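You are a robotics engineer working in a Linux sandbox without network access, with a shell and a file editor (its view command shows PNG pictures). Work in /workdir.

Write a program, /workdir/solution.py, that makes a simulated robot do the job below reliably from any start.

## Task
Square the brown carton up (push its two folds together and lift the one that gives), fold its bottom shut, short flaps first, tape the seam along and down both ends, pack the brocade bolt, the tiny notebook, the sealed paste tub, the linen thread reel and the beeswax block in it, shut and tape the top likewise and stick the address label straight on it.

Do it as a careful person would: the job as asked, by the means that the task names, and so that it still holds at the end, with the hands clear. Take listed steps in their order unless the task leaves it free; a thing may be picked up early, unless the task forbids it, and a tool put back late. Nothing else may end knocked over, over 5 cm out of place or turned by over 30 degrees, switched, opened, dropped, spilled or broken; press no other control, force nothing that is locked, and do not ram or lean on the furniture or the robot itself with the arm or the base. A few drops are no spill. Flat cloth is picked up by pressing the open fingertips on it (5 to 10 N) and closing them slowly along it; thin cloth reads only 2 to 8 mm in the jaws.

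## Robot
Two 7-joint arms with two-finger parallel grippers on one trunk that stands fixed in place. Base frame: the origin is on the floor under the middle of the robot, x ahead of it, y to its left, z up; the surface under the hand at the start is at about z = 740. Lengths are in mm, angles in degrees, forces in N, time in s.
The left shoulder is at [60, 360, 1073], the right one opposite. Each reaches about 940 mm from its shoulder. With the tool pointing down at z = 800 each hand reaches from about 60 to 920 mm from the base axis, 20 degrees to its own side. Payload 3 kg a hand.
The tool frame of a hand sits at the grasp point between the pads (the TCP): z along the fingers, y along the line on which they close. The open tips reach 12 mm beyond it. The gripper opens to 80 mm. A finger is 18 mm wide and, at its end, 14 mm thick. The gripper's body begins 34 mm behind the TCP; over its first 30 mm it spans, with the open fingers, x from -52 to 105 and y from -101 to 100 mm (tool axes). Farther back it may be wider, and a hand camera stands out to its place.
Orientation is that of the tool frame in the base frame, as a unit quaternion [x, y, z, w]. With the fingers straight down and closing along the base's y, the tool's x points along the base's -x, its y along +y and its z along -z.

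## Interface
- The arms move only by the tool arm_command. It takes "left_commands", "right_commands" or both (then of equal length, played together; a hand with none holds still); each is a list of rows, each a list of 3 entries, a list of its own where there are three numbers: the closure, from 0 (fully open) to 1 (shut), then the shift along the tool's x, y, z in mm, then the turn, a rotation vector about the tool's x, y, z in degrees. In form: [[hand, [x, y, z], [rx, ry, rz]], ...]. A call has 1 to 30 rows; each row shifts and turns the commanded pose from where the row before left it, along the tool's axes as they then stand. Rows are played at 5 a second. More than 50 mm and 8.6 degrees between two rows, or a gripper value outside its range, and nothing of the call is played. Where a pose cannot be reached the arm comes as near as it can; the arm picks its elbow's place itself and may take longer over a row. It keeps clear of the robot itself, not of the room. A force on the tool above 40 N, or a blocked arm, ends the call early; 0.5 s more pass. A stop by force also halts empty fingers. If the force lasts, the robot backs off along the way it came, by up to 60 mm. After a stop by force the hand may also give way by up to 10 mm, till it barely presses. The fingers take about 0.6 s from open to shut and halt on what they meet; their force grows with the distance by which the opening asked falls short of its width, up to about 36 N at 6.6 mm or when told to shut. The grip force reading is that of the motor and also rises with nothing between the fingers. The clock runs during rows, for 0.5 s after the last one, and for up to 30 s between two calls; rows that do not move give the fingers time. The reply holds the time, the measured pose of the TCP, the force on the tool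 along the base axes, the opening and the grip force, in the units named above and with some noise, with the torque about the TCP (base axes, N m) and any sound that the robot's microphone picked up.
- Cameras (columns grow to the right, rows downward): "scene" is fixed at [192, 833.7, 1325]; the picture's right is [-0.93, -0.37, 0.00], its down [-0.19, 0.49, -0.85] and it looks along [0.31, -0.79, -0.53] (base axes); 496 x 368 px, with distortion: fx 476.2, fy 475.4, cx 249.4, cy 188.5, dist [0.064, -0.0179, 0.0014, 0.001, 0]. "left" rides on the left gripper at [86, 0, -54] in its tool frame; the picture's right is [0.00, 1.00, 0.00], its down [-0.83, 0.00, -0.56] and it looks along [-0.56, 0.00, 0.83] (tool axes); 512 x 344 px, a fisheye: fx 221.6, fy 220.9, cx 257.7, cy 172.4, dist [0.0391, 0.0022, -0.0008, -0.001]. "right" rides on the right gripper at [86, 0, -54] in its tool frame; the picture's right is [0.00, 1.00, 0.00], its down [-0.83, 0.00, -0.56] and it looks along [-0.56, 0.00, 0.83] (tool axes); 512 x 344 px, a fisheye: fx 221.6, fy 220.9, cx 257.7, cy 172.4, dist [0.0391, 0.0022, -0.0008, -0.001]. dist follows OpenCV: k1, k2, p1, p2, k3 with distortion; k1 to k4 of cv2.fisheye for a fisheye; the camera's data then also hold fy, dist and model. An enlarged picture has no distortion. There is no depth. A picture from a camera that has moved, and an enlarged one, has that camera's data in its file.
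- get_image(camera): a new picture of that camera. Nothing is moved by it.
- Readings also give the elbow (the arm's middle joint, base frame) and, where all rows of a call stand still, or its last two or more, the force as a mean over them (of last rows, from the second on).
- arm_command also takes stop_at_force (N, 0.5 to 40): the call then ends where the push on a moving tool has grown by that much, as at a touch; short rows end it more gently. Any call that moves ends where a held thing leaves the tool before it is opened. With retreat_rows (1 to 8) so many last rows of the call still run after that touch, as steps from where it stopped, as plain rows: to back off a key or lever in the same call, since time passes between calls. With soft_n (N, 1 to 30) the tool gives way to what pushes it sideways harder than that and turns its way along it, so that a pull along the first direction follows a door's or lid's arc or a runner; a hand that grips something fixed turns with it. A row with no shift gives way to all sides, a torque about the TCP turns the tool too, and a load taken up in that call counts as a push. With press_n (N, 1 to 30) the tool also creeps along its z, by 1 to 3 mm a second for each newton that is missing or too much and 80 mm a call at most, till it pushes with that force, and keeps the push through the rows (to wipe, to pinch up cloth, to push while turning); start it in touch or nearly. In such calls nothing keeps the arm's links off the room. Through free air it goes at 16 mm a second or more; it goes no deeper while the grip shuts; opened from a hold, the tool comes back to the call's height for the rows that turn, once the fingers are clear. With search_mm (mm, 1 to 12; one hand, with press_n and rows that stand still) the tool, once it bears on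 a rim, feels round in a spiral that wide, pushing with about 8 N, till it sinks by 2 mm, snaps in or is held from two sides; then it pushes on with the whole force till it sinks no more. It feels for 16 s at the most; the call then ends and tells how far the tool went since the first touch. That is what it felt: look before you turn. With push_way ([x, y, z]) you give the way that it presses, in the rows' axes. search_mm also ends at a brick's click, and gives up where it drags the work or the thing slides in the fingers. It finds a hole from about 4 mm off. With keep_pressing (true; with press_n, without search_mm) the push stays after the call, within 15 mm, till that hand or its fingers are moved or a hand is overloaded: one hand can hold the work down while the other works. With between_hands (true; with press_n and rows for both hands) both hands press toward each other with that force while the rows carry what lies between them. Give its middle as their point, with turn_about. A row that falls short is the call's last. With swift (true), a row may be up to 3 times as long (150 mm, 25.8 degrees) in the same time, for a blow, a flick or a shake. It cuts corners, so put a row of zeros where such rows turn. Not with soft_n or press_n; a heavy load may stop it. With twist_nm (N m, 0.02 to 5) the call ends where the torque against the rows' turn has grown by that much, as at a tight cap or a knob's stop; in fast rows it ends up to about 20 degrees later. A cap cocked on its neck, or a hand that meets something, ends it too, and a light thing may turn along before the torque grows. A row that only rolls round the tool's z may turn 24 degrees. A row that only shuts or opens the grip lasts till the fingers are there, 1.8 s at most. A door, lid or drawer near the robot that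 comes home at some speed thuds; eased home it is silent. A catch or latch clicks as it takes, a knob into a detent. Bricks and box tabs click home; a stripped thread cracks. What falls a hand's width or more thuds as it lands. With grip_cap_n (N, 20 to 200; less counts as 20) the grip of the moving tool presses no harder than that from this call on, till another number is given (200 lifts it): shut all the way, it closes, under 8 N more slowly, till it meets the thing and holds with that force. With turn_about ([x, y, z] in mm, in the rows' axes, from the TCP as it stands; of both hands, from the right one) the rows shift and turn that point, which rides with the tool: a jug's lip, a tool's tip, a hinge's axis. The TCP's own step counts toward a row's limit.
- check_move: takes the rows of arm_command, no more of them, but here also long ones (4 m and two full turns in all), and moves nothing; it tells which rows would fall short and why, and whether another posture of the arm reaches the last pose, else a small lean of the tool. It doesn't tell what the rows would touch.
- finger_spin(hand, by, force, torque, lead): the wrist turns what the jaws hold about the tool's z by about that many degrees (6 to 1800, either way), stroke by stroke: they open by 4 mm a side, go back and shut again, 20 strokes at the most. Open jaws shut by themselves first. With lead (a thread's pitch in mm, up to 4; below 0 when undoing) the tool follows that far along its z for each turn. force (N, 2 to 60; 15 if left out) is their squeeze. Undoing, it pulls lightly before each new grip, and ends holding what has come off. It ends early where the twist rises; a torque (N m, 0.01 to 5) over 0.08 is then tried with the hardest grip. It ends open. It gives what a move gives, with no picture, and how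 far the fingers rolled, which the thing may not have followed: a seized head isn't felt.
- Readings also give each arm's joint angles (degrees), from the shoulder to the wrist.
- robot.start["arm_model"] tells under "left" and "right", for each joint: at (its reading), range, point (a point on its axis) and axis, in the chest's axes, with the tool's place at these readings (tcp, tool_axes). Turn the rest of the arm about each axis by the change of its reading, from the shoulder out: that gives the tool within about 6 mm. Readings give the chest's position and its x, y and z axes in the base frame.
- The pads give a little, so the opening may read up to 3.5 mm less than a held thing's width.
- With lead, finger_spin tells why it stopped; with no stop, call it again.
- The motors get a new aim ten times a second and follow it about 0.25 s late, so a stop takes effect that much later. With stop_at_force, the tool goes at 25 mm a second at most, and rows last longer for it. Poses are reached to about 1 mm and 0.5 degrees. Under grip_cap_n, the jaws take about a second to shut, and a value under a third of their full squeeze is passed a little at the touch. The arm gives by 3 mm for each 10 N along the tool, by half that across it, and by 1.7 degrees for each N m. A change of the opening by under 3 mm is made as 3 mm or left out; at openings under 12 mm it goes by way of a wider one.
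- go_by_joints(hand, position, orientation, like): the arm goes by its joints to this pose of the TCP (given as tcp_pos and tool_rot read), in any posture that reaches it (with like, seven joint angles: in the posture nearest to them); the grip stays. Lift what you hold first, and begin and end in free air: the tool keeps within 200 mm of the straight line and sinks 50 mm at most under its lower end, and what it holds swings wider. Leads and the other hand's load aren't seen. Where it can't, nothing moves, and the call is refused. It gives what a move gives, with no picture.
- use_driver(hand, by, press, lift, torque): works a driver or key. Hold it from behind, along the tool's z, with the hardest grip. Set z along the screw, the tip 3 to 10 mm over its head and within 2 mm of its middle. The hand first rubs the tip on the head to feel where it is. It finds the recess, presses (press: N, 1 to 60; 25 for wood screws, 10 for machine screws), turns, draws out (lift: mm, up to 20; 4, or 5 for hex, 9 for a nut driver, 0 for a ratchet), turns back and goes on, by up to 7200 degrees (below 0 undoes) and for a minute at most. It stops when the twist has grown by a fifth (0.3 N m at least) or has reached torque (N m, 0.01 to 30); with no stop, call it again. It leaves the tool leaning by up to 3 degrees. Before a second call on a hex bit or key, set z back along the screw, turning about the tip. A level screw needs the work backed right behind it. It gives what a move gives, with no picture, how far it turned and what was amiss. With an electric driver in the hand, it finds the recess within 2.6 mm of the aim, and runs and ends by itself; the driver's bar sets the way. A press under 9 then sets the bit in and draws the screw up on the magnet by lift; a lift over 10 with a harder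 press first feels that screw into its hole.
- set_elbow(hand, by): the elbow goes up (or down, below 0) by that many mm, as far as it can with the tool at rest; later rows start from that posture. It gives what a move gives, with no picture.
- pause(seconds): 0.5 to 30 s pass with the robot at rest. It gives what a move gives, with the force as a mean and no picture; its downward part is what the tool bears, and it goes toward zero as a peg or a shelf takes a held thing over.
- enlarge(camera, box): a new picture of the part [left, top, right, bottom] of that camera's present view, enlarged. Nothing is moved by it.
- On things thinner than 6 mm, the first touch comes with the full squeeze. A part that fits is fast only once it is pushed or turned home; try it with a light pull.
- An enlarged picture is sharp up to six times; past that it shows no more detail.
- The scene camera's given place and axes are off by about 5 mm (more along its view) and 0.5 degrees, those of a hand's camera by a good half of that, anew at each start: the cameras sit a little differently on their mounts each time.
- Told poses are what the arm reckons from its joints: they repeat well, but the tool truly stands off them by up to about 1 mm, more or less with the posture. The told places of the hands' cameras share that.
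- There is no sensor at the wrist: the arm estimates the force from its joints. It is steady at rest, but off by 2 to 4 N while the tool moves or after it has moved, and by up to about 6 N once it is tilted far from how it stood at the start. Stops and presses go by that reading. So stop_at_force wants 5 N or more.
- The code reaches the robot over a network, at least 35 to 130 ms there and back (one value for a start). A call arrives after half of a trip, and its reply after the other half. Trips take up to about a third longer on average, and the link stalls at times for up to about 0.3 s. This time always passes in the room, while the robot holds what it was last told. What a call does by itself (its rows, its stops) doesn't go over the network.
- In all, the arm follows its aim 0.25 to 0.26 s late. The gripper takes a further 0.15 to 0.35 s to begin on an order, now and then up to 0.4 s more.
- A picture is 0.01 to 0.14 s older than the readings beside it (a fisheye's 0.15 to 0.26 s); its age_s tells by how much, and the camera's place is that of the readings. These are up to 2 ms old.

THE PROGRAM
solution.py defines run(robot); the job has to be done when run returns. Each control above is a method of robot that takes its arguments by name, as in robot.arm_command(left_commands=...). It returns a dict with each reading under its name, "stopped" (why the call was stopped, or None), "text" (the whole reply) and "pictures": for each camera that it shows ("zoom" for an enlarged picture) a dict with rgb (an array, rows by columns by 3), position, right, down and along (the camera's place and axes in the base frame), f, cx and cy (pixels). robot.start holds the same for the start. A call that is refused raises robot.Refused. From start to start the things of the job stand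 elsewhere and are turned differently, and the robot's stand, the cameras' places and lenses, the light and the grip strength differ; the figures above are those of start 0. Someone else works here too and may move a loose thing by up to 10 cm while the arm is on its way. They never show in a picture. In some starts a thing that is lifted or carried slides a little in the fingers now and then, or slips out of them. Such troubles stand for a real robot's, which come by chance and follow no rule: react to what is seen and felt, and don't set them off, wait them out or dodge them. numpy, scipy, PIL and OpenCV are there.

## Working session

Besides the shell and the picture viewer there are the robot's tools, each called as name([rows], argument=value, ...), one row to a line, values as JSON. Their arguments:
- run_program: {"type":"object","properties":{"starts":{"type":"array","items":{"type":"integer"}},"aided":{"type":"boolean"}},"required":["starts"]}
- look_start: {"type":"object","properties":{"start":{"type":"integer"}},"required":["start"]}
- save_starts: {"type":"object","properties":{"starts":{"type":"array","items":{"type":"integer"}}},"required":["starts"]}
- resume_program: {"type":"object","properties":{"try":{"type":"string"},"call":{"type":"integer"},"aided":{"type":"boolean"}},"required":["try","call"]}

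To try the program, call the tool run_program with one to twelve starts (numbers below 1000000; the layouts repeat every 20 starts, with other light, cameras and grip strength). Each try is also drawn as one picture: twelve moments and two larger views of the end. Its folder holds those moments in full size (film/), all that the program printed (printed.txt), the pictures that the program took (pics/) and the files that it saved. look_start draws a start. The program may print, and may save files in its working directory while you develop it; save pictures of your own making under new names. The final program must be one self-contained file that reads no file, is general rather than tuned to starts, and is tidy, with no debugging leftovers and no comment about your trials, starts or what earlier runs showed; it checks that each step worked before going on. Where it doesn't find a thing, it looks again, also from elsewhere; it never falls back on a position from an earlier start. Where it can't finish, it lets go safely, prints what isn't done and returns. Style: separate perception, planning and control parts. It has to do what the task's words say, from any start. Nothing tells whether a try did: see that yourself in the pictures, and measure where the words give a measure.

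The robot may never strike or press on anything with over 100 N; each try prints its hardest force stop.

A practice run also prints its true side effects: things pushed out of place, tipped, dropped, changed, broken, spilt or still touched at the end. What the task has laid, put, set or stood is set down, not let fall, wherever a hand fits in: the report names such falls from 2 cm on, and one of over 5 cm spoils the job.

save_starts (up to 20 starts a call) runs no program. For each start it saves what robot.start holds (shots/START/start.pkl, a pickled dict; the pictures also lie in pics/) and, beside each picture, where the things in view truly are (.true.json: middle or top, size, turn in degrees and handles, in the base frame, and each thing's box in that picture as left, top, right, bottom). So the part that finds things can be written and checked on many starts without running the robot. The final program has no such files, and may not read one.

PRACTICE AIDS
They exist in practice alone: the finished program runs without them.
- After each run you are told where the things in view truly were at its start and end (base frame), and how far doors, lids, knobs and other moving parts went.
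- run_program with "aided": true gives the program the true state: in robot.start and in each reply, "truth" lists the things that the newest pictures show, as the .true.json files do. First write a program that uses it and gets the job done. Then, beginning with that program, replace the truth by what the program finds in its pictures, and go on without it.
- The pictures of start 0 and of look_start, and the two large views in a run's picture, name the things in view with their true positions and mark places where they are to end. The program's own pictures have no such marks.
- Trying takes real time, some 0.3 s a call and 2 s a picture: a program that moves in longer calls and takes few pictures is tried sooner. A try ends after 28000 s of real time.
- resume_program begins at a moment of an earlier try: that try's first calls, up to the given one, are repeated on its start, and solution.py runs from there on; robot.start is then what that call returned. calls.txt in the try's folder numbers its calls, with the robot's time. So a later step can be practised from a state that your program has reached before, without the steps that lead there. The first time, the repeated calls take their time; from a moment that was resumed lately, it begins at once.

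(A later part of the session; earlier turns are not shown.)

```bash
cd /workdir; cat src/c_things.py src/d_carton.py
```

```text
# =============================================================================
# Perception: the things of the job
# =============================================================================

HALF_LENGTH, HALF_WIDTH, HALF_HEIGHT = 110.0, 75.0, 50.5    # the carton inside
BOARD, FLAP = 3.0, 75.0                                     # its card's thickness, its flaps' length
LONG_HINGE, SHORT_HINGE = 51.5, 47.5                        # the flaps' hinges, from the walls' middle


def card_like(rgb):
    return likeness(rgb, -0.1, 0.225, 0.045, 0.055)


def carton_parts(frame, shear, bottom, top):
    """The carton's walls and flaps. `frame` is at its middle, x along its length, z toward its top.

    `shear` is the angle between the wall at -y and the end walls. `bottom` and `top` each hold the
    angles, inward from straight, of the flaps at -y, +x, +y and -x.
    """
    run = vec(cosd(shear), sind(shear), 0) * HALF_WIDTH
    length = vec(HALF_LENGTH, 0, 0)
    parts = []
    for i, (middle, yaw) in enumerate(((-run, 0), (length, shear), (run, 180), (-length, shear + 180))):
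        half, hinge = (HALF_WIDTH, SHORT_HINGE) if i % 2 else (HALF_LENGTH, LONG_HINGE)
        wall = frame @ pose(middle, rz(yaw))
        parts.append((block(-half, half, -BOARD, 0, -HALF_HEIGHT, HALF_HEIGHT), wall))
        flap = block(BOARD - half, half - BOARD, -BOARD / 2, BOARD / 2, 0, FLAP)
        parts.append((flap, wall @ pose((0, -BOARD / 2, hinge), rx(-top[i]))))
        parts.append((flap, wall @ pose((0, -BOARD / 2, -hinge), ry(180) @ rx(-bottom[i]))))
    return parts


def lying_carton(values):
    """The carton as a tube on its front wall, from that wall's x, y and yaw and the shear angle."""
    x, y, yaw, shear = values[:4]
    middle = pose((x, y, TABLE_Z), rz(yaw)) @ pose((HALF_WIDTH * cosd(shear), 0, BOARD + HALF_WIDTH * sind(shear)))
    return carton_parts(middle @ turned(rx(90)), shear, np.zeros(4), np.zeros(4))


def find_flat_carton(views):
    """Fit of lying_carton to the flat carton, wherever it lies, or None."""
    top = TopView(views, TABLE_Z + 8, cell=4.0)
    x, y, yaw, score = top.scan(card_like(top.rgb), oblong(185, 125, 75), 290, np.arange(-150, -29, 3), 16, 1)[0]
    if score < 0.3:
        return None
    return fit(views, lying_carton, (x, y, yaw, 2), (20, 20, 10, 0), (8, 5, 3, 2), brown=True)


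def trim_cameras(views, hands, carton):
    """Where each hand's camera truly sits on its mount, from several views of the flat carton."""
    names = sorted(set(hands))

    def trims(values):
        return {name: pose(values[4 + 6 * i:7 + 6 * i], from_rotvec(values[7 + 6 * i:10 + 6 * i]))
                for i, name in enumerate(names)}

    def cameras(values):
        trim = trims(values)
        return [view.told @ trim[hand] for view, hand in zip(views, hands)]

    found = fit(views, lying_carton, [*carton] + [0] * 6 * len(names),
                [20, 20, 10, 0] + [3, 3, 3, 0.4, 0.4, 0.4] * len(names), (8, 5, 3, 2, 2, 1.5),
                brown=True, cameras=cameras)
    return trims(found.values), replace(found, values=found.values[:4])


BOARD_Z = TABLE_Z + 6                   # top of the boards that the goods and the gun lie on
GUN_Z = 775.0                           # middle of the gun as it lies
LABEL_Z = 821.0                         # the label on its feeder
LABEL_HALF = (50.0, 38.0)
GUN_SHAPES = ((block(-153, -23, -29, -7, -15, 15), pose()),
              (drum(53.5, -24, 24), pose((35, 9, 0))),
              (drum(12, -26, 26), pose((141, -50.5, 0))))
HANDLE_OUTLINE = block(-153, -16, -29, -7, 0, 11, 2.0)      # its edges are rounded
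HANDLE_GRIP = vec(-32, -18, 0)


def level(x, y, z, yaw):
    return pose((x, y, z), rz(yaw))


def gun_parts(frame):
    return [(shape, frame @ place) for shape, place in GUN_SHAPES]


def gun_like(rgb):
    return np.clip((-greenness(rgb) - 0.22) * 10, 0, 1)


def find_gun(views, middle=(650, -330), reach=(400, 380)):
    """The frame of the tape gun as it lies (x from its handle to its roller), or None."""
    top = TopView(views, GUN_Z + 20, middle, reach)
    core, handle = disc(37, 35, 9), oblong(65, 11, -88, -18)
    x, y, yaw, score = top.scan(gun_like(top.rgb), lambda a, b: np.minimum(core(a, b), handle(a, b)), 160,
                                np.arange(-180, 180, 4))[0]
    found = fit(views, lambda v: gun_parts(level(*v)), (x, y, GUN_Z, yaw), (10, 10, 0, 6), (6, 4, 3, 2, 2))
    return level(*found.values) if score > 0.25 and found.support > 0.4 else None


def follow_handle(views, gun):
    """The gun's frame from a close view of its handle, or None. The place along the handle is not told."""
    def moved(x, y, z, pitch, yaw):
        return gun @ pose(HANDLE_GRIP + (x, y, z), from_rotvec((0, pitch, yaw))) @ pose(-HANDLE_GRIP)

    def parts(values):
        return [(HANDLE_OUTLINE, moved(*values))]

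    reds = [view.showing(gun_like) for view in views]
    rough = max((fit(reds, parts, (0, 0, sunk, pitch, 0), (0, 5, 15, 20, 5), (20, 10, 5))
                 for sunk, pitch in ((0, 0), (-6, 0), (-4, 12), (-4, -12))), key=lambda trial: trial.support)
    found = fit(views, parts, rough.values, (12, 5, 15, 20, 5), (10, 7, 4, 3))
    return moved(0, *found.values[1:]) if found.support > 0.6 else None


def label_parts(frame):
    return [(block(-LABEL_HALF[0], LABEL_HALF[0], -LABEL_HALF[1], LABEL_HALF[1], -0.2, 0.2, 5.0), frame)]


def whiteness(rgb):
    return np.log(rgb.min(-1) + 10)


def find_label(views, near, reach=170):
    """The frame of the label (x along its length) in the plane of the frame `near`, or None."""
    height, yaw = near[2, 3], yaw_of(near)
    top = TopView(views, height, near[:2, 3], (reach, reach), 2.0)
    x, y, yaw, score = top.scan(whiteness(top.rgb), oblong(*LABEL_HALF), 64, yaw + np.arange(-45, 46, 3), 6, 1)[0]
    found = fit(views, lambda v: label_parts(level(*v)), (x, y, height, yaw), (8, 8, 0, 5), (5, 3, 2, 2))
    return level(*found.values) if score > 0.3 and found.support > 0.6 else None


@dataclass(frozen=True)
class Good:
    name: str
    size: tuple         # along its x (the longer side), y and z, as it lies
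    shape: Prism        # the part of it that has a clear outline from above
    look: object        # colours -> values that are about 1 on this good's top and 0 around it
    least: float        # the merit below which a match is taken for something else

    @property
    def round(self):
        return self.size[0] == self.size[1]

    def parts(self, frame):
        return [(self.shape, frame)]


def bolt_like(rgb):
    return np.clip(-np.log(rgb[..., 2] / 100 + 0.05) - 0.4, 0, 1) * (brownness(rgb) > -0.03)


def notebook_like(rgb):
    return np.clip(-brownness(rgb) / 0.12 - 0.2, 0, 1)


def tub_like(rgb):
    return np.clip(np.log(rgb[..., 1] / 100 + 0.1), -0.3, 0.8) * (brownness(rgb) < 0.11) + np.clip(
        (greenness(rgb) - 0.08) * 10, 0, 1)


def reel_like(rgb):
    return np.clip(np.log(rgb[..., 0] / 100 + 0.1) + 1, 0, 2) * likeness(rgb, -0.09, 0.21, 0.1, 0.11)


def wax_like(rgb):
    return np.clip((brownness(rgb) - 0.25) * 10, 0, 1) * (greenness(rgb) > -0.22)


BOLT = Good("brocade bolt", (150, 46, 24), block(-74, 74, -22.5, 22.5, -4, 5, 4.0), bolt_like, 0.2)
NOTEBOOK = Good("tiny notebook", (78, 54, 18), block(-38.5, 38.5, -26.5, 26.5, -9, 9, 4.0), notebook_like, 0.35)
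TUB = Good("sealed paste tub", (48, 48, 38), drum(19.5, 18.5, 19, 3.0), tub_like, 0.3)
REEL = Good("linen thread reel", (36, 36, 38), drum(18, 17.5, 19, 3.0), reel_like, 0.37)
WAX = Good("beeswax block", (50, 34, 20), block(-24.5, 24.5, -16.5, 16.5, 9, 9.5, 4.0), wax_like, 0.35)


def find_good(views, good, middle, reach, others=()):
    """The frame at the middle of a good that lies within `reach` of `middle`, or None."""
    length, width, height = good.size
    views = [view.evened(vec(*middle, BOARD_Z)) for view in views]
    top = TopView(views, BOARD_Z + height, middle, reach, 2.0)
    outline = disc(length / 2) if good.round else oblong(length / 2, width / 2)
    yaws = [0] if good.round else np.arange(-90, 90, 4)
    feature = top.morph(good.look(top.rgb) * top.seen, cv2.MORPH_CLOSE, 0 if good is REEL else 13)
    feature = top.morph(feature, cv2.MORPH_TOPHAT, width / 2 + 12)
    best, merit = None, good.least
    for x, y, yaw, score in top.scan(feature, outline, math.hypot(length, width) / 2, yaws, 7, 5):
        if score < 0.3 or any(norm(other[:2, 3] - (x, y)) < 28 for other in others):
            continue
        found = fit(views, lambda v: good.parts(level(*v)), (x, y, BOARD_Z + height / 2, yaw),
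                    (6, 6, 0, 0 if good.round else 8), (5, 4, 3, 2, 2))
        if score * found.support ** 2 > merit:
            best, merit = level(*found.values), score * found.support ** 2
    return best


def find_goods(views, board):
    """The frames of the goods on and around their board, by name; the plainest are looked for first."""
    frames = {}
    for good in (NOTEBOOK, WAX, TUB, BOLT, REEL):
        frame = find_good(views, good, board[:2, 3], (250, 250), frames.values())
        if frame is not None:
            frames[good.name] = frame
    return frames


@dataclass
class Table:
    front: float        # x of its front edge
    across: np.ndarray  # values of y, and for each the x at which the leaflet or the wall begins
    back: np.ndarray

    def open_to(self, y):
        return np.interp(y, self.across, self.back)


def find_table(views):
    top = TopView(views, TABLE_Z, (700, 0), (540, 480))
    green = top.morph(top.seen & (greenness(top.rgb) > 0.027), cv2.MORPH_OPEN, 10) > 0
    if green.any(0).mean() < 0.6:
        return None
    x, y = top.points[:, 0, 0], top.points[0, :, 1]
    front = float(np.percentile(x[green.argmax(0)][green.any(0)], 30))
    back = np.where(green, x[:, None], 0).max(0)
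    back = np.where(back > front + 380, back, x[-1])
    return Table(front, y, minimum_filter1d(median_filter(back, 15), 15))


GOODS_BOARD_HALF = (170.0, 110.0)


def find_goods_board(views):
    """The frame on top of the goods' board, with x along its length, or None."""
    top = TopView(views, BOARD_Z, (650, 350), (420, 360), 4.0)
    wood = np.clip((0.02 - greenness(top.rgb)) * 14, 0, 1) * (1 - card_like(top.rgb))
    x, y, yaw, score = top.scan(wood, oblong(*GOODS_BOARD_HALF), 205, np.arange(-90, 90, 3), 12)[0]
    half_x, half_y = GOODS_BOARD_HALF
    found = fit(views, lambda v: [(block(-half_x, half_x, -half_y, half_y, -6, 0), level(*v))],
                (x, y, BOARD_Z, yaw), (10, 10, 0, 5), (5, 3, 2), brown=True)
    return level(*found.values) if score > 0.25 else None


# =============================================================================
# Perception: following the carton through its states
# =============================================================================

HAND_SHAPES = (block(-33, 33, -103, 103, -108, -32), drum(55, -330, -108), block(-11, 11, -56, 56, -34, 14),
               block(20, 112, -18, 18, -100, -44))
SHUT = 90.0
LYING, BOTTOM_UP, ON_END, UPRIGHT = 0.0, 126.5, HALF_LENGTH + BOARD, 52.5   # standing: its middle's height
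SHEAR, LONG_FLAPS, SHORT_FLAPS = 3, (4, 6), (5, 7)                          # places among a carton's values


@dataclass
class Carton:
    """The carton lying as a tube, or standing on its top flaps, on an end wall or on its bottom.

    The values are x, y, yaw, the shear angle, and the angles of the upper (on end: the far) flaps.
    `loose` maps the place of each angle that is not known well to the values it may have.
    """
    stance: float
    values: np.ndarray
    loose: dict = field(default_factory=dict)

    @property
    def site(self):
        return level(self.values[0], self.values[1], TABLE_Z, self.values[2])

    @property
    def shear(self):
        return self.values[SHEAR]

    @property
    def middle(self):
        if self.stance == LYING:
            return apply(self.site, (HALF_WIDTH * cosd(self.shear), 0, HALF_WIDTH * sind(self.shear)))
        return apply(self.site, (0, 0, self.stance))

    def flaps(self, places):
        return self.values[list(places)]

    def parts(self, values):
        if self.stance == LYING:
            return lying_carton(values)
        x, y, yaw, shear = values[:4]
        frame = level(x, y, TABLE_Z + self.stance, yaw)
        if self.stance == ON_END:
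            frame = frame @ turned(rx(90 - shear) @ ry(90))
        return carton_parts(frame, shear, np.full(4, SHUT if self.stance == UPRIGHT else 0.0), values[4:])

    def moved(self, site, stance=None):
        values = vec(site[0, 3], site[1, 3], yaw_of(site), *self.values[3:])
        return Carton(self.stance if stance is None else stance, values, self.loose)

    def bent(self, places, angle, lowest=None, highest=None):
        """The carton with these angles changed; with a range given, they may be anywhere in it."""
        values, loose = self.values.copy(), dict(self.loose)
        values[list(places)] = angle
        if lowest is not None:
            loose.update({place: np.arange(lowest, highest + 1, 5.0) for place in places})
        return Carton(self.stance, values, loose)


def evidence(views, parts, hiding, only=None):
    """How much the pictures speak for the model's edges (or for those of the parts `only`)."""
    total = 0.0
    for view in views:
        edges = Edges(view, parts, hiding)
        offset, strength = edges.search(view.project(edges.points(parts)), 4, brown=True)
        vote = np.minimum(strength / 0.15, 1) * np.exp(-(offset / 2.5) ** 2) - np.where(edges.outer, 0.5, 0.3)
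        total += vote.sum() if only is None else vote[np.isin(edges.part, only)].sum()
    return total


def likely_places(views, model, values, hiding, count=3):
    """The model's values, shifted and turned to where its outline best parts card from surroundings."""
    shifts = np.mgrid[-132:133:6, -132:133:6, 0:1].reshape(3, -1).T
    cards = [cv2.GaussianBlur(card_like(view.smooth), (0, 0), 1.5) for view in views]
    ranked = []
    for turn in range(-36, 37, 6):
        trial = np.array(values, float)
        trial[2] += turn
        parts, score = model(trial), np.zeros(len(shifts))
        for view, card in zip(views, cards):
            edges = Edges(view, parts, hiding)
            points, outward = edges.points(parts)[edges.outer][::2], edges.outward[edges.outer][::2]
            if len(points):
                pixels = view.project(points + shifts[:, None])
                inside, outside = (cv2.remap(card, np.float32(pixels + outward * k), None, cv2.INTER_LINEAR)
                                   for k in (-4, 4))
                score += ((inside - outside) * view.shows(pixels)).sum(1)
        trial[:2] += shifts[score.argmax(), :2]
        ranked.append((score.max(), trial))
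    return [trial for _, trial in sorted(ranked, key=lambda item: -item[0])[:count]]


def follow_carton(views, guesses, hiding=(), enough=0.62):
    """The carton and its fit, beginning at each guess, and searching around them if it is not there."""
    def settle(guess, values):
        spread = vec(15, 15, 8, 2, *[0 if guess.stance == LYING else 3] * 4)
        spread[list(guess.loose)] = 10
        values = fit(views, guess.parts, values, spread, (9, 6, 4), hiding, brown=True).values
        for _ in range(2):
            for place, angles in guess.loose.items():
                trials = [np.concatenate([values[:place], [angle], values[place + 1:]]) for angle in angles]
                only = None if place == SHEAR else [3 * (place - 4) + 1]
                values = max(trials, key=lambda trial: evidence(views, guess.parts(trial), hiding, only))
            found = fit(views, guess.parts, values, spread, (6, 4, 3, 2, 2), hiding, brown=True)
            values = found.values
        return Carton(guess.stance, found.values), found

    results = []
    for guess in guesses:
        results.append(settle(guess, guess.values))
        if results[-1][1].support >= enough:
            return results[-1]
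    results += [settle(guess, place) for guess in guesses
                for place in likely_places(views, guess.parts, guess.values, hiding)]
    return max(results, key=lambda result: result[1].support * min(result[1].count, 100))
```

```bash
cd /workdir; cat src/e_poses.py src/f_site.py src/g_arms.py
```

```text
# =============================================================================
# Planning: the hand poses of each step
#
# A "site" is a frame on the table under the carton's middle, with x along the
# seam (away from the robot). `side` is +1 for the left hand, -1 for the right.
# =============================================================================

HANDS = {"left": 1, "right": -1}
TIP = (0, 0, 12)                        # the fingers' end in the tool frame
FRONT_TIP = (9, 0, 12)                  # its edge on the camera's side
CAMERA = vec(86, 0, -54)
CAMERA_TILT = 34.1
SHOULDER, ARM_LENGTH = vec(60, 360, 1073), 700
WRIST = (88, 207)                       # off the tool's axis, and behind the TCP

RIM, LID = 49.5, 52.0                   # its walls' edge and its shut flaps' face, above its middle
OUTER_LENGTH, OUTER_WIDTH = HALF_LENGTH + BOARD, HALF_WIDTH + BOARD


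def down(bearing):
    """Fingers straight down, the camera standing out toward this bearing."""
    return rz(bearing) @ np.diag([1.0, -1.0, -1.0])


def overreach(hand, hand_pose):
    """By how much the wrist would be farther from the shoulder than the arm comfortably reaches."""
    x, y, z = apply(inverse(hand_pose), SHOULDER * (1, HANDS[hand], 1))
    return math.hypot(math.hypot(x, y) - WRIST[0], z + WRIST[1]) - ARM_LENGTH


def within_reach(hand, hand_pose):
    """The pose, drawn in toward the shoulder as far as need be."""
    inward = unit((SHOULDER * (1, HANDS[hand], 1) - hand_pose[:3, 3]) * (1, 1, 0))
    trials = (pose(inward * distance) @ hand_pose for distance in range(0, 400, 5))
    return next((trial for trial in trials if overreach(hand, trial) <= 0), hand_pose)


def both(hand_pose, *steps):
    """Ways for the two hands from hand_pose(side, *step)."""
    return {hand: [hand_pose(side, *step) for step in steps] for hand, side in HANDS.items()}


def looking(target, distance, direction, bearing, above=12):
    """The pose whose camera sees the target along `direction`, `above` degrees over the picture's middle."""
    rotation = axes(direction, x=(cosd(bearing), sind(bearing), 0)) @ ry(CAMERA_TILT - above)
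    return pose(target - unit(direction) * distance - rotation @ CAMERA, rotation)


def survey_pose(side, x=400):
    return pose((x, side * 215, 1190), ry(6) @ down(180))


def trimming_poses(side, target):
    """Views from three sides, which tell a camera's own offsets from the carton's place."""
    return [looking(target, 310, (forward, -side * inward, -1), side * bearing)
            for forward, inward, bearing in ((0.45, 0.2, 169), (0.15, 0.2, 90), (-0.1, 0.1, 17))]


def viewing_goods(board):
    return looking(board[:3, 3], 340, (0.3, 0, -1), 180, 12)


def watching(side, target, bearing=55, height=430):
    """A view of the carton for the left hand from this bearing, for the right from the opposite one."""
    bearing += 0 if side > 0 else 180
    eye = vec(target[0] + 275 * cosd(bearing), target[1] + 275 * sind(bearing), TABLE_Z + height)
    return looking(target, norm(target - eye), target - eye, bearing)


# Squaring up. `flat` lies under the front wall's middle, with x toward the fold that lifts.

def lifting_fold(angle):
    return vec(HALF_LENGTH + 2 * HALF_WIDTH * cosd(angle) + BOARD * sind(angle), 0,
               BOARD + 2 * HALF_WIDTH * sind(angle) - BOARD * cosd(angle))


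def on_low_fold(flat, push, height=1.5):
    """The shut left fingers against the fold that stays down, backing the carton."""
    return put(flat, (-HALF_LENGTH + push, 0, height + 3), down(180), (-9, 0, 9))


def off_rising_wall(flat, angle):
    """The same, but giving way to the end wall once that has risen as far as the hand."""
    corner = vec(43, 0, 54.5)
    shift = ry(-max(0, angle - 49)) @ corner - corner
    return on_low_fold(flat, shift[0], 1.5 + shift[2])


def on_lifting_fold(flat, angle, push, height=2.5):
    """The shut right fingers against the fold that lifts, pushing toward the other one."""
    fold = lifting_fold(angle)
    point = fold - push * unit(fold + vec(HALF_LENGTH, 0, 0)) + vec(0, 0, height)
    return put(flat, point, ry(-3) @ down(0), (-9, 0, 9))


def over_lifting_fold(flat, angle, push, height):
    """The open right hand with one finger behind the lifted fold and the other on the upper wall."""
    point = (lifting_fold(angle)[0] - push, 0, 2 * BOARD + 2 * HALF_WIDTH * sind(angle) + height)
    return put(flat, point, ry(12) @ down(-90), (0, -40, -5))


# Rolling the carton a quarter turn between the two hands. The frames have x toward the robot's right.

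@dataclass(frozen=True)
class Roll:
    half: float         # from the carton's middle to the walls that are squeezed
    heights: tuple      # of its middle, before and after
    lift: float
    grip: tuple         # y and z of the fingers from its middle, before the roll
    twist: float        # of the hands about the squeeze, before the roll

    def carton(self, start, end, share, lift=0.0):
        height = self.heights[0] + (self.heights[1] - self.heights[0]) * share + lift
        return blend(start, end, share) @ pose((0, 0, height), rx(-90 * share))

    def hand(self, side, carton, push, rise=0.0):
        rotation = rx(self.twist) @ ry(-75 * side) @ down(0 if side > 0 else 180)
        return raised(put(carton, (-side * (self.half - push), *self.grip), rotation, FRONT_TIP), rise)

    def beside(self, side, frame):
        """A hand half way between pointing down and squeezing, well clear of the carton."""
        return put(frame, (-side * (self.half + 120), 0, 310), ry(-45 * side) @ down(-90))


STAND_UP = Roll(OUTER_LENGTH, (OUTER_WIDTH, BOTTOM_UP - 1), 75, (-20, 47), 35)
TIP_OVER = Roll(OUTER_WIDTH, (BOTTOM_UP + 0.5, ON_END), 65, (-45, 20), 40)
SET_UPRIGHT = Roll(OUTER_WIDTH, (ON_END, UPRIGHT + 2), 60, (-28, 45), 80)


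def crosswise(site):
    return site @ turned(rz(-90))


def on_standing_flap(site, height):
    """The right hand on the long flap at -y of the carton that stands bottom up."""
    return put(site, (0, -HALF_WIDTH - BOARD / 2, BOTTOM_UP + RIM + 58 + height), down(0))


# Folding. Heights count from the walls' upper edge, or from the shut flaps' face.

def at_short_flap(side, site, middle, x, height):
    """The open left hand at the far end, the right at the near end; the inner finger does the work."""
    return put(site, (side * x, side * 12, middle + RIM + height), down(90 * side), TIP)


def at_long_flap_edge(side, site, middle, angle, push):
    """The fingers' backs against the free edge of a long flap that stands `angle` outward."""
    point = (0, side * (HALF_WIDTH + 76 * sind(angle) - push), middle + RIM + 1.5 + 76 * cosd(angle))
    return put(site, point, rx(-20 * side) @ down(90 * side), (-9, 0, 0))


def on_long_flap(side, site, middle, x, angle, push, rotation, tips):
    """The hand with the nearest of its `tips` on the outer face of a long flap that stands `angle` inward."""
    flap = pose((x, side * (HALF_WIDTH + BOARD / 2), middle + LID - BOARD / 2), rx(side * angle))
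    rotation, centre = flap[:3, :3].T @ rotation, np.mean(tips, 0)
    proud = max(-side * (rotation @ (tip - centre))[1] for tip in tips)
    return put(site @ flap, (0, side * (BOARD / 2 + proud - push), 53), rotation, centre)


def creasing(side, site, middle, angle, push=0):
    rotation = rx(-side * np.interp(angle, (0, 60), (20, 40))) @ down(90 * side)
    return on_long_flap(side, site, middle, 0, angle, push, rotation, [vec(x, 0, 12) for x in (-9, 9)])


def spreading(side, site, angle, radius=56, rise=0):
    """The shut fingers on the inner face of a top flap that stands `angle` outward."""
    point = (0, side * (HALF_WIDTH + radius * sind(angle)), UPRIGHT + LONG_HINGE - 0.5 + radius * cosd(angle) + rise)
    lean = np.interp(angle, (60, 160), (12, 26))
    return put(site, point, rx(-lean * side) @ down(90 * side), (np.interp(angle, (90, 110), (9, -9)), 0, 12))


ASTRIDE_OPENING = 47


def astride(site, middle, angle, push=0):
    """The left hand across the seam at the near end, its left finger on the left flap."""
    return on_long_flap(1, site, middle, -75, angle, push, down(180), [vec(0, ASTRIDE_OPENING / 2, 12)])


def on_right_flap(site, middle, angle, push=0):
    """The shut right fingers at the far end, leaning away from the left hand."""
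    tips = [vec(x, y, 12) for x in (-9, 9) for y in (-13.5, 13.5)]
    return on_long_flap(-1, site, middle, 86, angle, push, ry(15) @ rx(38) @ down(0), tips)


def beside_seam(site, middle, height):
    """The left hand on the left flap, leaning out of the gun's way."""
    return put(site, (0, 58, middle + LID + height), rx(-40) @ down(90), FRONT_TIP)


# Taping.

GUN_GRIP = pose(HANDLE_GRIP, down(180))         # the right hand in the gun's frame
SHALLOW_GRIP = raised(GUN_GRIP, 12)
ROLLER = vec(141, -50.5, 0)
FAR_PITCH, NEAR_PITCH, CUT_PITCHES = 25, -60, (-52, -47, -43, -40, -37)
TAIL = 56                                       # how far the tape is to reach down each end


def taping(site, middle, x, height, pitch, y=0):
    """The gun's frame, its roller's middle at x and `height`, its handle leaning `pitch` toward +x."""
    rotation = np.column_stack([(-sind(pitch), 0, -cosd(pitch)), (cosd(pitch), 0, -sind(pitch)), (0, -1, 0)])
    return put(site, (x, y, middle + LID + height), rotation, ROLLER)


def off_feeder(gun, board):
    """Where the gun is to lie for the hand to get down around its handle without meeting the label feeder."""
    shortfall = -90 - apply(inverse(board) @ gun @ GUN_GRIP, (0, -101, 0))[1]
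    return pose(board[:3, 1] * max(0, shortfall)) @ gun


def viewing_gun(gun):
    return looking(apply(gun, (-25, -45, 10)), 300, (0.25, 0, -1), yaw_of(gun) + 180, 14)


# The label: taken by the corner that stands off its feeder, and laid on the right flap.

LABEL_ON_GUN = pose((-10, -153.7, LABEL_Z - GUN_Z))
LABEL_PINCH = vec(-41, -32.5, 0)
LABEL_ON_LID = pose((0, -HALF_WIDTH / 2, UPRIGHT + LID))


def on_label(label, slope, height=0, back=0, roll=0):
    """The right hand at the label's corner, pointing along its y and `slope` downward."""
    rotation = ry(-roll) @ axes((0, cosd(slope), -sind(slope)), y=(0, 0, 1))
    return put(label, LABEL_PINCH + (0, 0, height), rotation, (0, 0, 6 + back))


def pressing_label(label, x, y, height):
    return put(label, (x, y, height), rx(-12) @ down(90), FRONT_TIP)


# Packing. The hand fits into the carton only lengthwise; crosswise it stays above the rim.

@dataclass(frozen=True)
class Stowage:
    good: Good
    release: np.ndarray     # the left hand in the site's frame
    depth: float            # of the fingertips below the good's top
    turns: tuple            # the turns of the grip about the good that will do
    offset: float = 0.0     # of the grip from the good's middle
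    tilt: float = 0.0

    def grips(self, frame):
        """Each pose of the hand on the good at `frame`, with the good's width between the fingers."""
        grip = pose((self.offset, 0, self.good.size[2] / 2 + TIP[2] - self.depth), ry(self.tilt) @ down(180))
        return [(frame @ turned(rz(turn)) @ grip, self.good.size[0 if turn % 180 == 90 else 1])
                for turn in self.turns]


FLOOR = 6.5
OVER_RIM = UPRIGHT + LONG_HINGE - 0.5 - 34      # TCP height at which the hand's body meets the rim
ALL_ROUND = tuple(range(0, 360, 30))
STOWAGES = (Stowage(BOLT, pose((48, -17, OVER_RIM + 3), down(180)), 11, (0, 180), offset=56, tilt=17),
            Stowage(NOTEBOOK, pose((8, -16, OVER_RIM + 2), down(180)), 9, (0, 180)),
            Stowage(TUB, pose((0, 44, FLOOR + 37), rx(15) @ down(90)), 14, ALL_ROUND, tilt=15),
            Stowage(WAX, pose((8, -16, OVER_RIM + 4), down(180)), 12, (0, 90, 180, 270)),
            Stowage(REEL, pose((0, 44, FLOOR + 75), down(90)), 14, ALL_ROUND))


# =============================================================================
# Planning: where the carton is to stand, and how to take each good
# =============================================================================

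HAND_HULL = np.array(
    [(x, y, z) for x in (-26, 26) for y in (-101, -50, 0, 50, 101) for z in (-34, -108)]
    + [(x, y, z) for x, z in ((96, -47), (108, -65), (-52, -44), (-52, -80)) for y in (-16, 16)]
    + [(50 * cosd(a), 50 * sind(a), z) for a in range(0, 360, 60) for z in (-150, -200, -250)])
GUN_HULL = np.array([(x, y, z) for z in (-29, 29) for x, y in (
    (-153, -29), (-153, -7), (-19, 9), (-3, 47), (35, 63), (73, 47), (89, 9), (153, -50))])


@dataclass
class Room:
    """What stands around the carton."""
    table: Table
    goods_board: np.ndarray
    gun: np.ndarray

    def clearance(self, points):
        """The least distance of the points from the leaflet, the boards, their loads and the robot's column."""
        x, y, z = points[:, 0], points[:, 1], points[:, 2] - TABLE_Z
        least = np.minimum((self.table.open_to(y) - x) * cosd(24) + z * sind(24), np.hypot(x, y) - 55)
        half_x, half_y = GOODS_BOARD_HALF
        for frame, solids in ((self.goods_board, ((oblong(half_x, half_y), 6), (oblong(half_x - 18, half_y - 18), 44))),
                              (self.gun, ((oblong(170, 145, 1, -75.5), 6), (oblong(65, 11, -88, -18), 50),
                                          (oblong(35, 26, 120, -36), 64), (disc(54, 35, 9), 64),
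                                          (oblong(72, 59, 12, -154), 82)))):
            local = apply(inverse(frame), points)
            for outline, top in solids:
                beside, above = outline(local[:, 0], local[:, 1]), z - top
                inside = np.minimum(np.maximum(beside, above), 0)
                least = np.minimum(least, np.hypot(np.maximum(beside, 0), np.maximum(above, 0)) + inside)
        return float(least.min())


FOOTPRINT = np.array([(OUTER_LENGTH * a, OUTER_WIDTH * b, 0) for a in np.linspace(-1, 1, 9)
                      for b in np.linspace(-1, 1, 5) if abs(a) == 1 or abs(b) == 1])


def swept_points():
    """Groups of points, in the site's frame, that the carton, the hands and the gun will pass."""
    site = pose()
    rolls = [roll.hand(side, roll.carton(crosswise(site), crosswise(site), share), push, rise)
             for roll in (TIP_OVER, SET_UPRIGHT) for side in (1, -1) for share in (0, 1)
             for push, rise in ((4, 0), (-28, 0), (-50, 20))]
    guns = [taping(site, UPRIGHT, x, -TAIL, pitch)
            for x, pitch in ((135, FAR_PITCH), (-130, NEAR_PITCH), (-140, CUT_PITCHES[-1]))]
    label = on_label(LABEL_ON_LID, 5, 18)
    return (FOOTPRINT, np.vstack([apply(hand, HAND_HULL) for hand in rolls]), apply(label, HAND_HULL),
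            np.vstack([apply(gun, GUN_HULL) for gun in guns] + [apply(gun @ GUN_GRIP, HAND_HULL) for gun in guns]))


def off_open_carton(site, hand):
    """How far the low parts of a hand stay from the upright carton with its long flaps spread."""
    points = apply(inverse(site) @ hand, HAND_HULL)
    points = points[points[:, 2] < UPRIGHT + LONG_HINGE + 40]
    return oblong(OUTER_LENGTH, OUTER_WIDTH + FLAP)(points[:, 0], points[:, 1]).min()


def choose_grip(stow, frame, site):
    """The (hand, width, clearance) that keeps clear of the carton, suits the wrist and turns least."""
    def cost(option):
        hand, _, clearance = option
        bearing = wrap(yaw_of(hand), 100)
        return (max(0, 25 - clearance) * 10 + max(0, abs(bearing - 100) - 135) * 20
                + max(0, overreach("left", raised(hand, 40))) * 20 + abs(bearing - wrap(yaw_of(site @ stow.release), 100)))

    return min(((hand, width, off_open_carton(site, hand)) for hand, width in stow.grips(frame)), key=cost)


def choose_site(room, goods):
    """The site where both arms reach all they must and there is the most room."""
    groups = swept_points()

    def cost(site):
        x, y = site[:2, 3]
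        gaps = [room.clearance(apply(site, points)) for points in groups]
        gaps += [choose_grip(stow, goods[stow.good.name], site)[2] for stow in STOWAGES if stow.good.name in goods]
        return (((x - 510) / 25) ** 2 + ((y - 80) / 25) ** 2 + (max(0, room.table.front + 135 - x) / 8) ** 2
                + sum((max(0, 20 - gap) / 3) ** 2 for gap in gaps))

    nearest = max(440, room.table.front + 100)
    return min((level(x, y, TABLE_Z, np.interp(x, (440, 480, 525, 580), (4, 0, 0, -10)))
                for x in np.arange(nearest, max(601, nearest + 1), 8)
                for y in np.arange(np.interp(x, (440, 490, 540, 600), (45, 0, -30, 40)), 171, 8)), key=cost)


def choose_stand(room, site):
    """Where the carton is first stood, crosswise, before it is turned onto its site."""
    def cost(stand):
        shift = norm(stand[:2, 3] - site[:2, 3])
        return shift / 10 + max(0, 20 - room.clearance(apply(stand, FOOTPRINT)))

    return min((level(site[0, 3], site[1, 3] + dy, TABLE_Z, -90) for dy in range(-100, 101, 10)), key=cost)


# =============================================================================
# Control: the arms and their cameras
# =============================================================================

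OPEN = 80.0
SAFE_Z = 1060.0         # a TCP height at which a hand passes over everything on the table
WRIST_MIDDLE = 96       # the left hand's bearing in the middle of its wrist's range


def bearing_and_lean(hand_pose):
    """Split a hand's rotation into from_rotvec(lean) @ down(bearing)."""
    z = hand_pose[:3, 2]
    lean = unit(np.cross((0, 0, -1), z)) * math.degrees(math.acos(np.clip(-z[2], -1, 1)))
    return yaw_of(from_rotvec(-lean) @ hand_pose[:3, :3]), lean


def paced(ways, speed, turn, landing=8.0, gain=14.0):
    """One pose a row for each hand, along ways that they cover together; slower at corners and ends."""
    legs = []
    for i in range(len(next(iter(ways.values()))) - 1):
        gaps = np.array([gap(way[i], way[i + 1]) for way in ways.values()])
        length = max(gaps[:, 0].max(), gaps[:, 1].max() * speed / turn)
        if length > 0.05:
            legs.append((i, length, np.array([way[i + 1][:3, 3] - way[i][:3, 3] for way in ways.values()]) / length))
    paces = [gain] + [min(speed, gain / max(1e-3, np.linalg.norm(after[2] - before[2], axis=1).max()))
                      for before, after in zip(legs, legs[1:])] + [landing / 2]
    for k in range(len(legs) - 1, 0, -1):
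        paces[k] = min(paces[k], math.sqrt(paces[k + 1] ** 2 + 2 * gain * legs[k][1]))
    rows = {hand: [] for hand in ways}
    for k, (i, length, _) in enumerate(legs):
        marks = np.linspace(0, length, 41)
        middles = (marks[1:] + marks[:-1]) / 2
        braking = 0.6 * gain if k == len(legs) - 1 else gain
        pace = np.minimum(np.sqrt(paces[k] ** 2 + 2 * gain * middles),
                          np.sqrt(paces[k + 1] ** 2 + 2 * braking * (length - middles)))
        clock = np.concatenate([[0], np.cumsum(np.diff(marks) / np.minimum(pace, speed))])
        count = max(1, math.ceil(clock[-1] - 1e-3))
        for share in np.interp(np.linspace(0, clock[-1], count + 1)[1:], clock, marks) / length:
            for hand, way in ways.items():
                rows[hand].append(blend(way[i], way[i + 1], share))
    return rows


class Arms:
    """Moves the hands through poses in the base frame, and keeps the latest readings."""

    def __init__(self, robot):
        self.robot, self.reading = robot, robot.start
        self.aim = {hand: self.pose(hand) for hand in HANDS}
        self.bearing = {hand: wrap(bearing_and_lean(self.aim[hand])[0], side * WRIST_MIDDLE)
                        for hand, side in HANDS.items()}
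        self.asked = dict.fromkeys(HANDS, OPEN)
        self.sounds = []

    def pose(self, hand):
        return pose(self.reading[hand + "_tcp_pos"], Rotation.from_quat(self.reading[hand + "_tool_rot"]).as_matrix())

    def force(self, hand):
        return vec(*self.reading[hand + "_force"])

    def opening(self, hand):
        return self.reading[hand + "_opening"]

    def call(self, name, **arguments):
        try:
            reply = getattr(self.robot, name)(**arguments)
        except self.robot.Refused as refusal:
            raise Trouble(f"{name} was refused: {refusal}") from None
        if "left_tcp_pos" in reply:
            self.reading = reply
        for line in reply["text"].splitlines():
            if line.startswith("heard:"):
                self.sounds += line[6:].replace(",", " ").split()
        return reply

    def heard(self):
        """The sounds since this was last asked."""
        sounds, self.sounds = self.sounds, []
        return sounds

    def set_aim(self, hand, aim):
        self.aim[hand] = aim
        self.bearing[hand] = wrap(bearing_and_lean(aim)[0], self.bearing[hand])

    def play(self, rows, options, exact):
        """One call with these poses as its rows. False if it ended at the touch that was asked for."""
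        commands, before = {}, dict(self.aim)
        for hand, poses in rows.items():
            steps = [inverse(first) @ second for first, second in zip([before[hand]] + poses, poses)]
            commands[hand + "_commands"] = [
                [1 - self.asked[hand] / OPEN, step[:3, 3].tolist(), to_rotvec(step[:3, :3]).tolist()] for step in steps]
        stopped = self.call("arm_command", **commands, **options)["stopped"]
        short = []
        for hand, poses in rows.items():
            distance, angle = gap(poses[-1], self.pose(hand))
            if stopped or distance > 6 + 0.5 * norm(self.force(hand)) or angle > 6:
                nearest = min(range(len(poses)), key=lambda i: sum(gap(poses[i], self.pose(hand))))
                poses = poses[:nearest + 1] + [self.pose(hand)]
                short.append(hand)
            for aim in poses:
                self.set_aim(hand, aim)
        if stopped and "stop_at_force" in options:
            return False
        require(not stopped, stopped)
        require(not (short and exact), f"the {' and '.join(short)} hand fell short")
        return True

    def move(self, speed=45, turn=8, rest=0, opening=None, options=None, exact=True, **ways):
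        """Take each hand through its pose or poses, at up to `speed` mm and `turn` degrees a row.

        `rest` still rows follow. `opening` is one for all these hands, or a dict by hand.
        Unless the move is `exact`, a hand may end short of its pose.
        """
        ways = {hand: way if isinstance(way, list) else [way] for hand, way in ways.items()}
        if opening is not None:
            self.asked.update(opening if isinstance(opening, dict) else dict.fromkeys(ways, opening))
        count = max(map(len, ways.values()))
        ways = {hand: [self.aim[hand]] + way + way[-1:] * (count - len(way)) for hand, way in ways.items()}
        rows = paced(ways, speed, turn)
        rows = {hand: (rows[hand] + way[-1:] * rest) or way[-1:] for hand, way in ways.items()}
        total = max(map(len, rows.values()))
        return all(self.play({hand: poses[first:first + 30] for hand, poses in rows.items()}, options or {}, exact)
                   for first in range(0, total, 30))

    def jaws(self, hand, opening, rest=1, **options):
        self.move(opening=opening, rest=rest, options=options, **{hand: self.aim[hand]})
        return self.opening(hand)

    def way_over(self, hand, goal, height):
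        """Up, across and down to the goal, the wrist turning the way that its range allows."""
        start = self.aim[hand]
        bearing, lean = bearing_and_lean(goal)
        first = vec(*start[:2, 3], max(start[2, 3], height), self.bearing[hand], *bearing_and_lean(start)[1])
        last = vec(*goal[:2, 3], max(goal[2, 3], height), wrap(bearing, HANDS[hand] * WRIST_MIDDLE), *lean)
        return [within_reach(hand, pose(v[:3], from_rotvec(v[4:]) @ down(v[3])))
                for v in np.linspace(first, last, 4)] + [goal]

    def travel(self, height=SAFE_Z, rest=1, opening=None, exact=True, **goals):
        """Take each hand through free air to its pose, or to the first of its poses and on through them."""
        ways = {}
        for hand, goal in goals.items():
            goal = goal if isinstance(goal, list) else [goal]
            ways[hand] = self.way_over(hand, goal[0], height) + goal[1:]
        self.move(rest=rest, opening=opening, exact=exact, **ways)

    def go_look(self, height=SAFE_Z, opening=None, **goals):
        """Travel as near to these viewing poses as the arms reach."""
        self.travel(height, 1, opening, False, **{hand: within_reach(hand, goal) for hand, goal in goals.items()})

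    def true_up(self):
        """High in free air: forget any drift of the commanded poses, and untwist a shoulder that has wound up."""
        for hand in HANDS:
            here, joints = self.pose(hand), self.reading[hand + "_joint angles"]
            distance, angle = gap(self.aim[hand], here)
            if distance > 3 or angle > 1.2:
                self.set_aim(hand, here)
            if abs(joints[2]) > 65:
                with suppress(Trouble):
                    self.call("go_by_joints", hand=hand, position=here[:3, 3].tolist(),
                              orientation=Rotation.from_matrix(here[:3, :3]).as_quat().tolist(),
                              like=[wrap(joints[0] + joints[2]), 0, 0, joints[3], 0, *joints[5:]])
                    self.set_aim(hand, here)


class Eyes:
    """Takes the hand cameras' pictures, and knows each camera's colour gains and its trim on the mount."""

    def __init__(self, arms):
        self.arms, self.gains, self.trims = arms, {}, {}

    def shoot(self, hand):
        picture = dict(self.arms.call("get_image", camera=hand)["pictures"][hand], opening=self.arms.opening(hand))
        if hand not in self.gains:
            self.gains[hand] = colour_gains(View(picture))
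        return hand, picture

    def views(self, shots):
        return [View(picture, self.trims.get(hand), self.gains[hand]) for hand, picture in shots]

    def look(self, *hands):
        return self.views([self.shoot(hand) for hand in hands])

    def hands(self):
        return [(shape, self.arms.pose(hand)) for hand in HANDS for shape in HAND_SHAPES]
```

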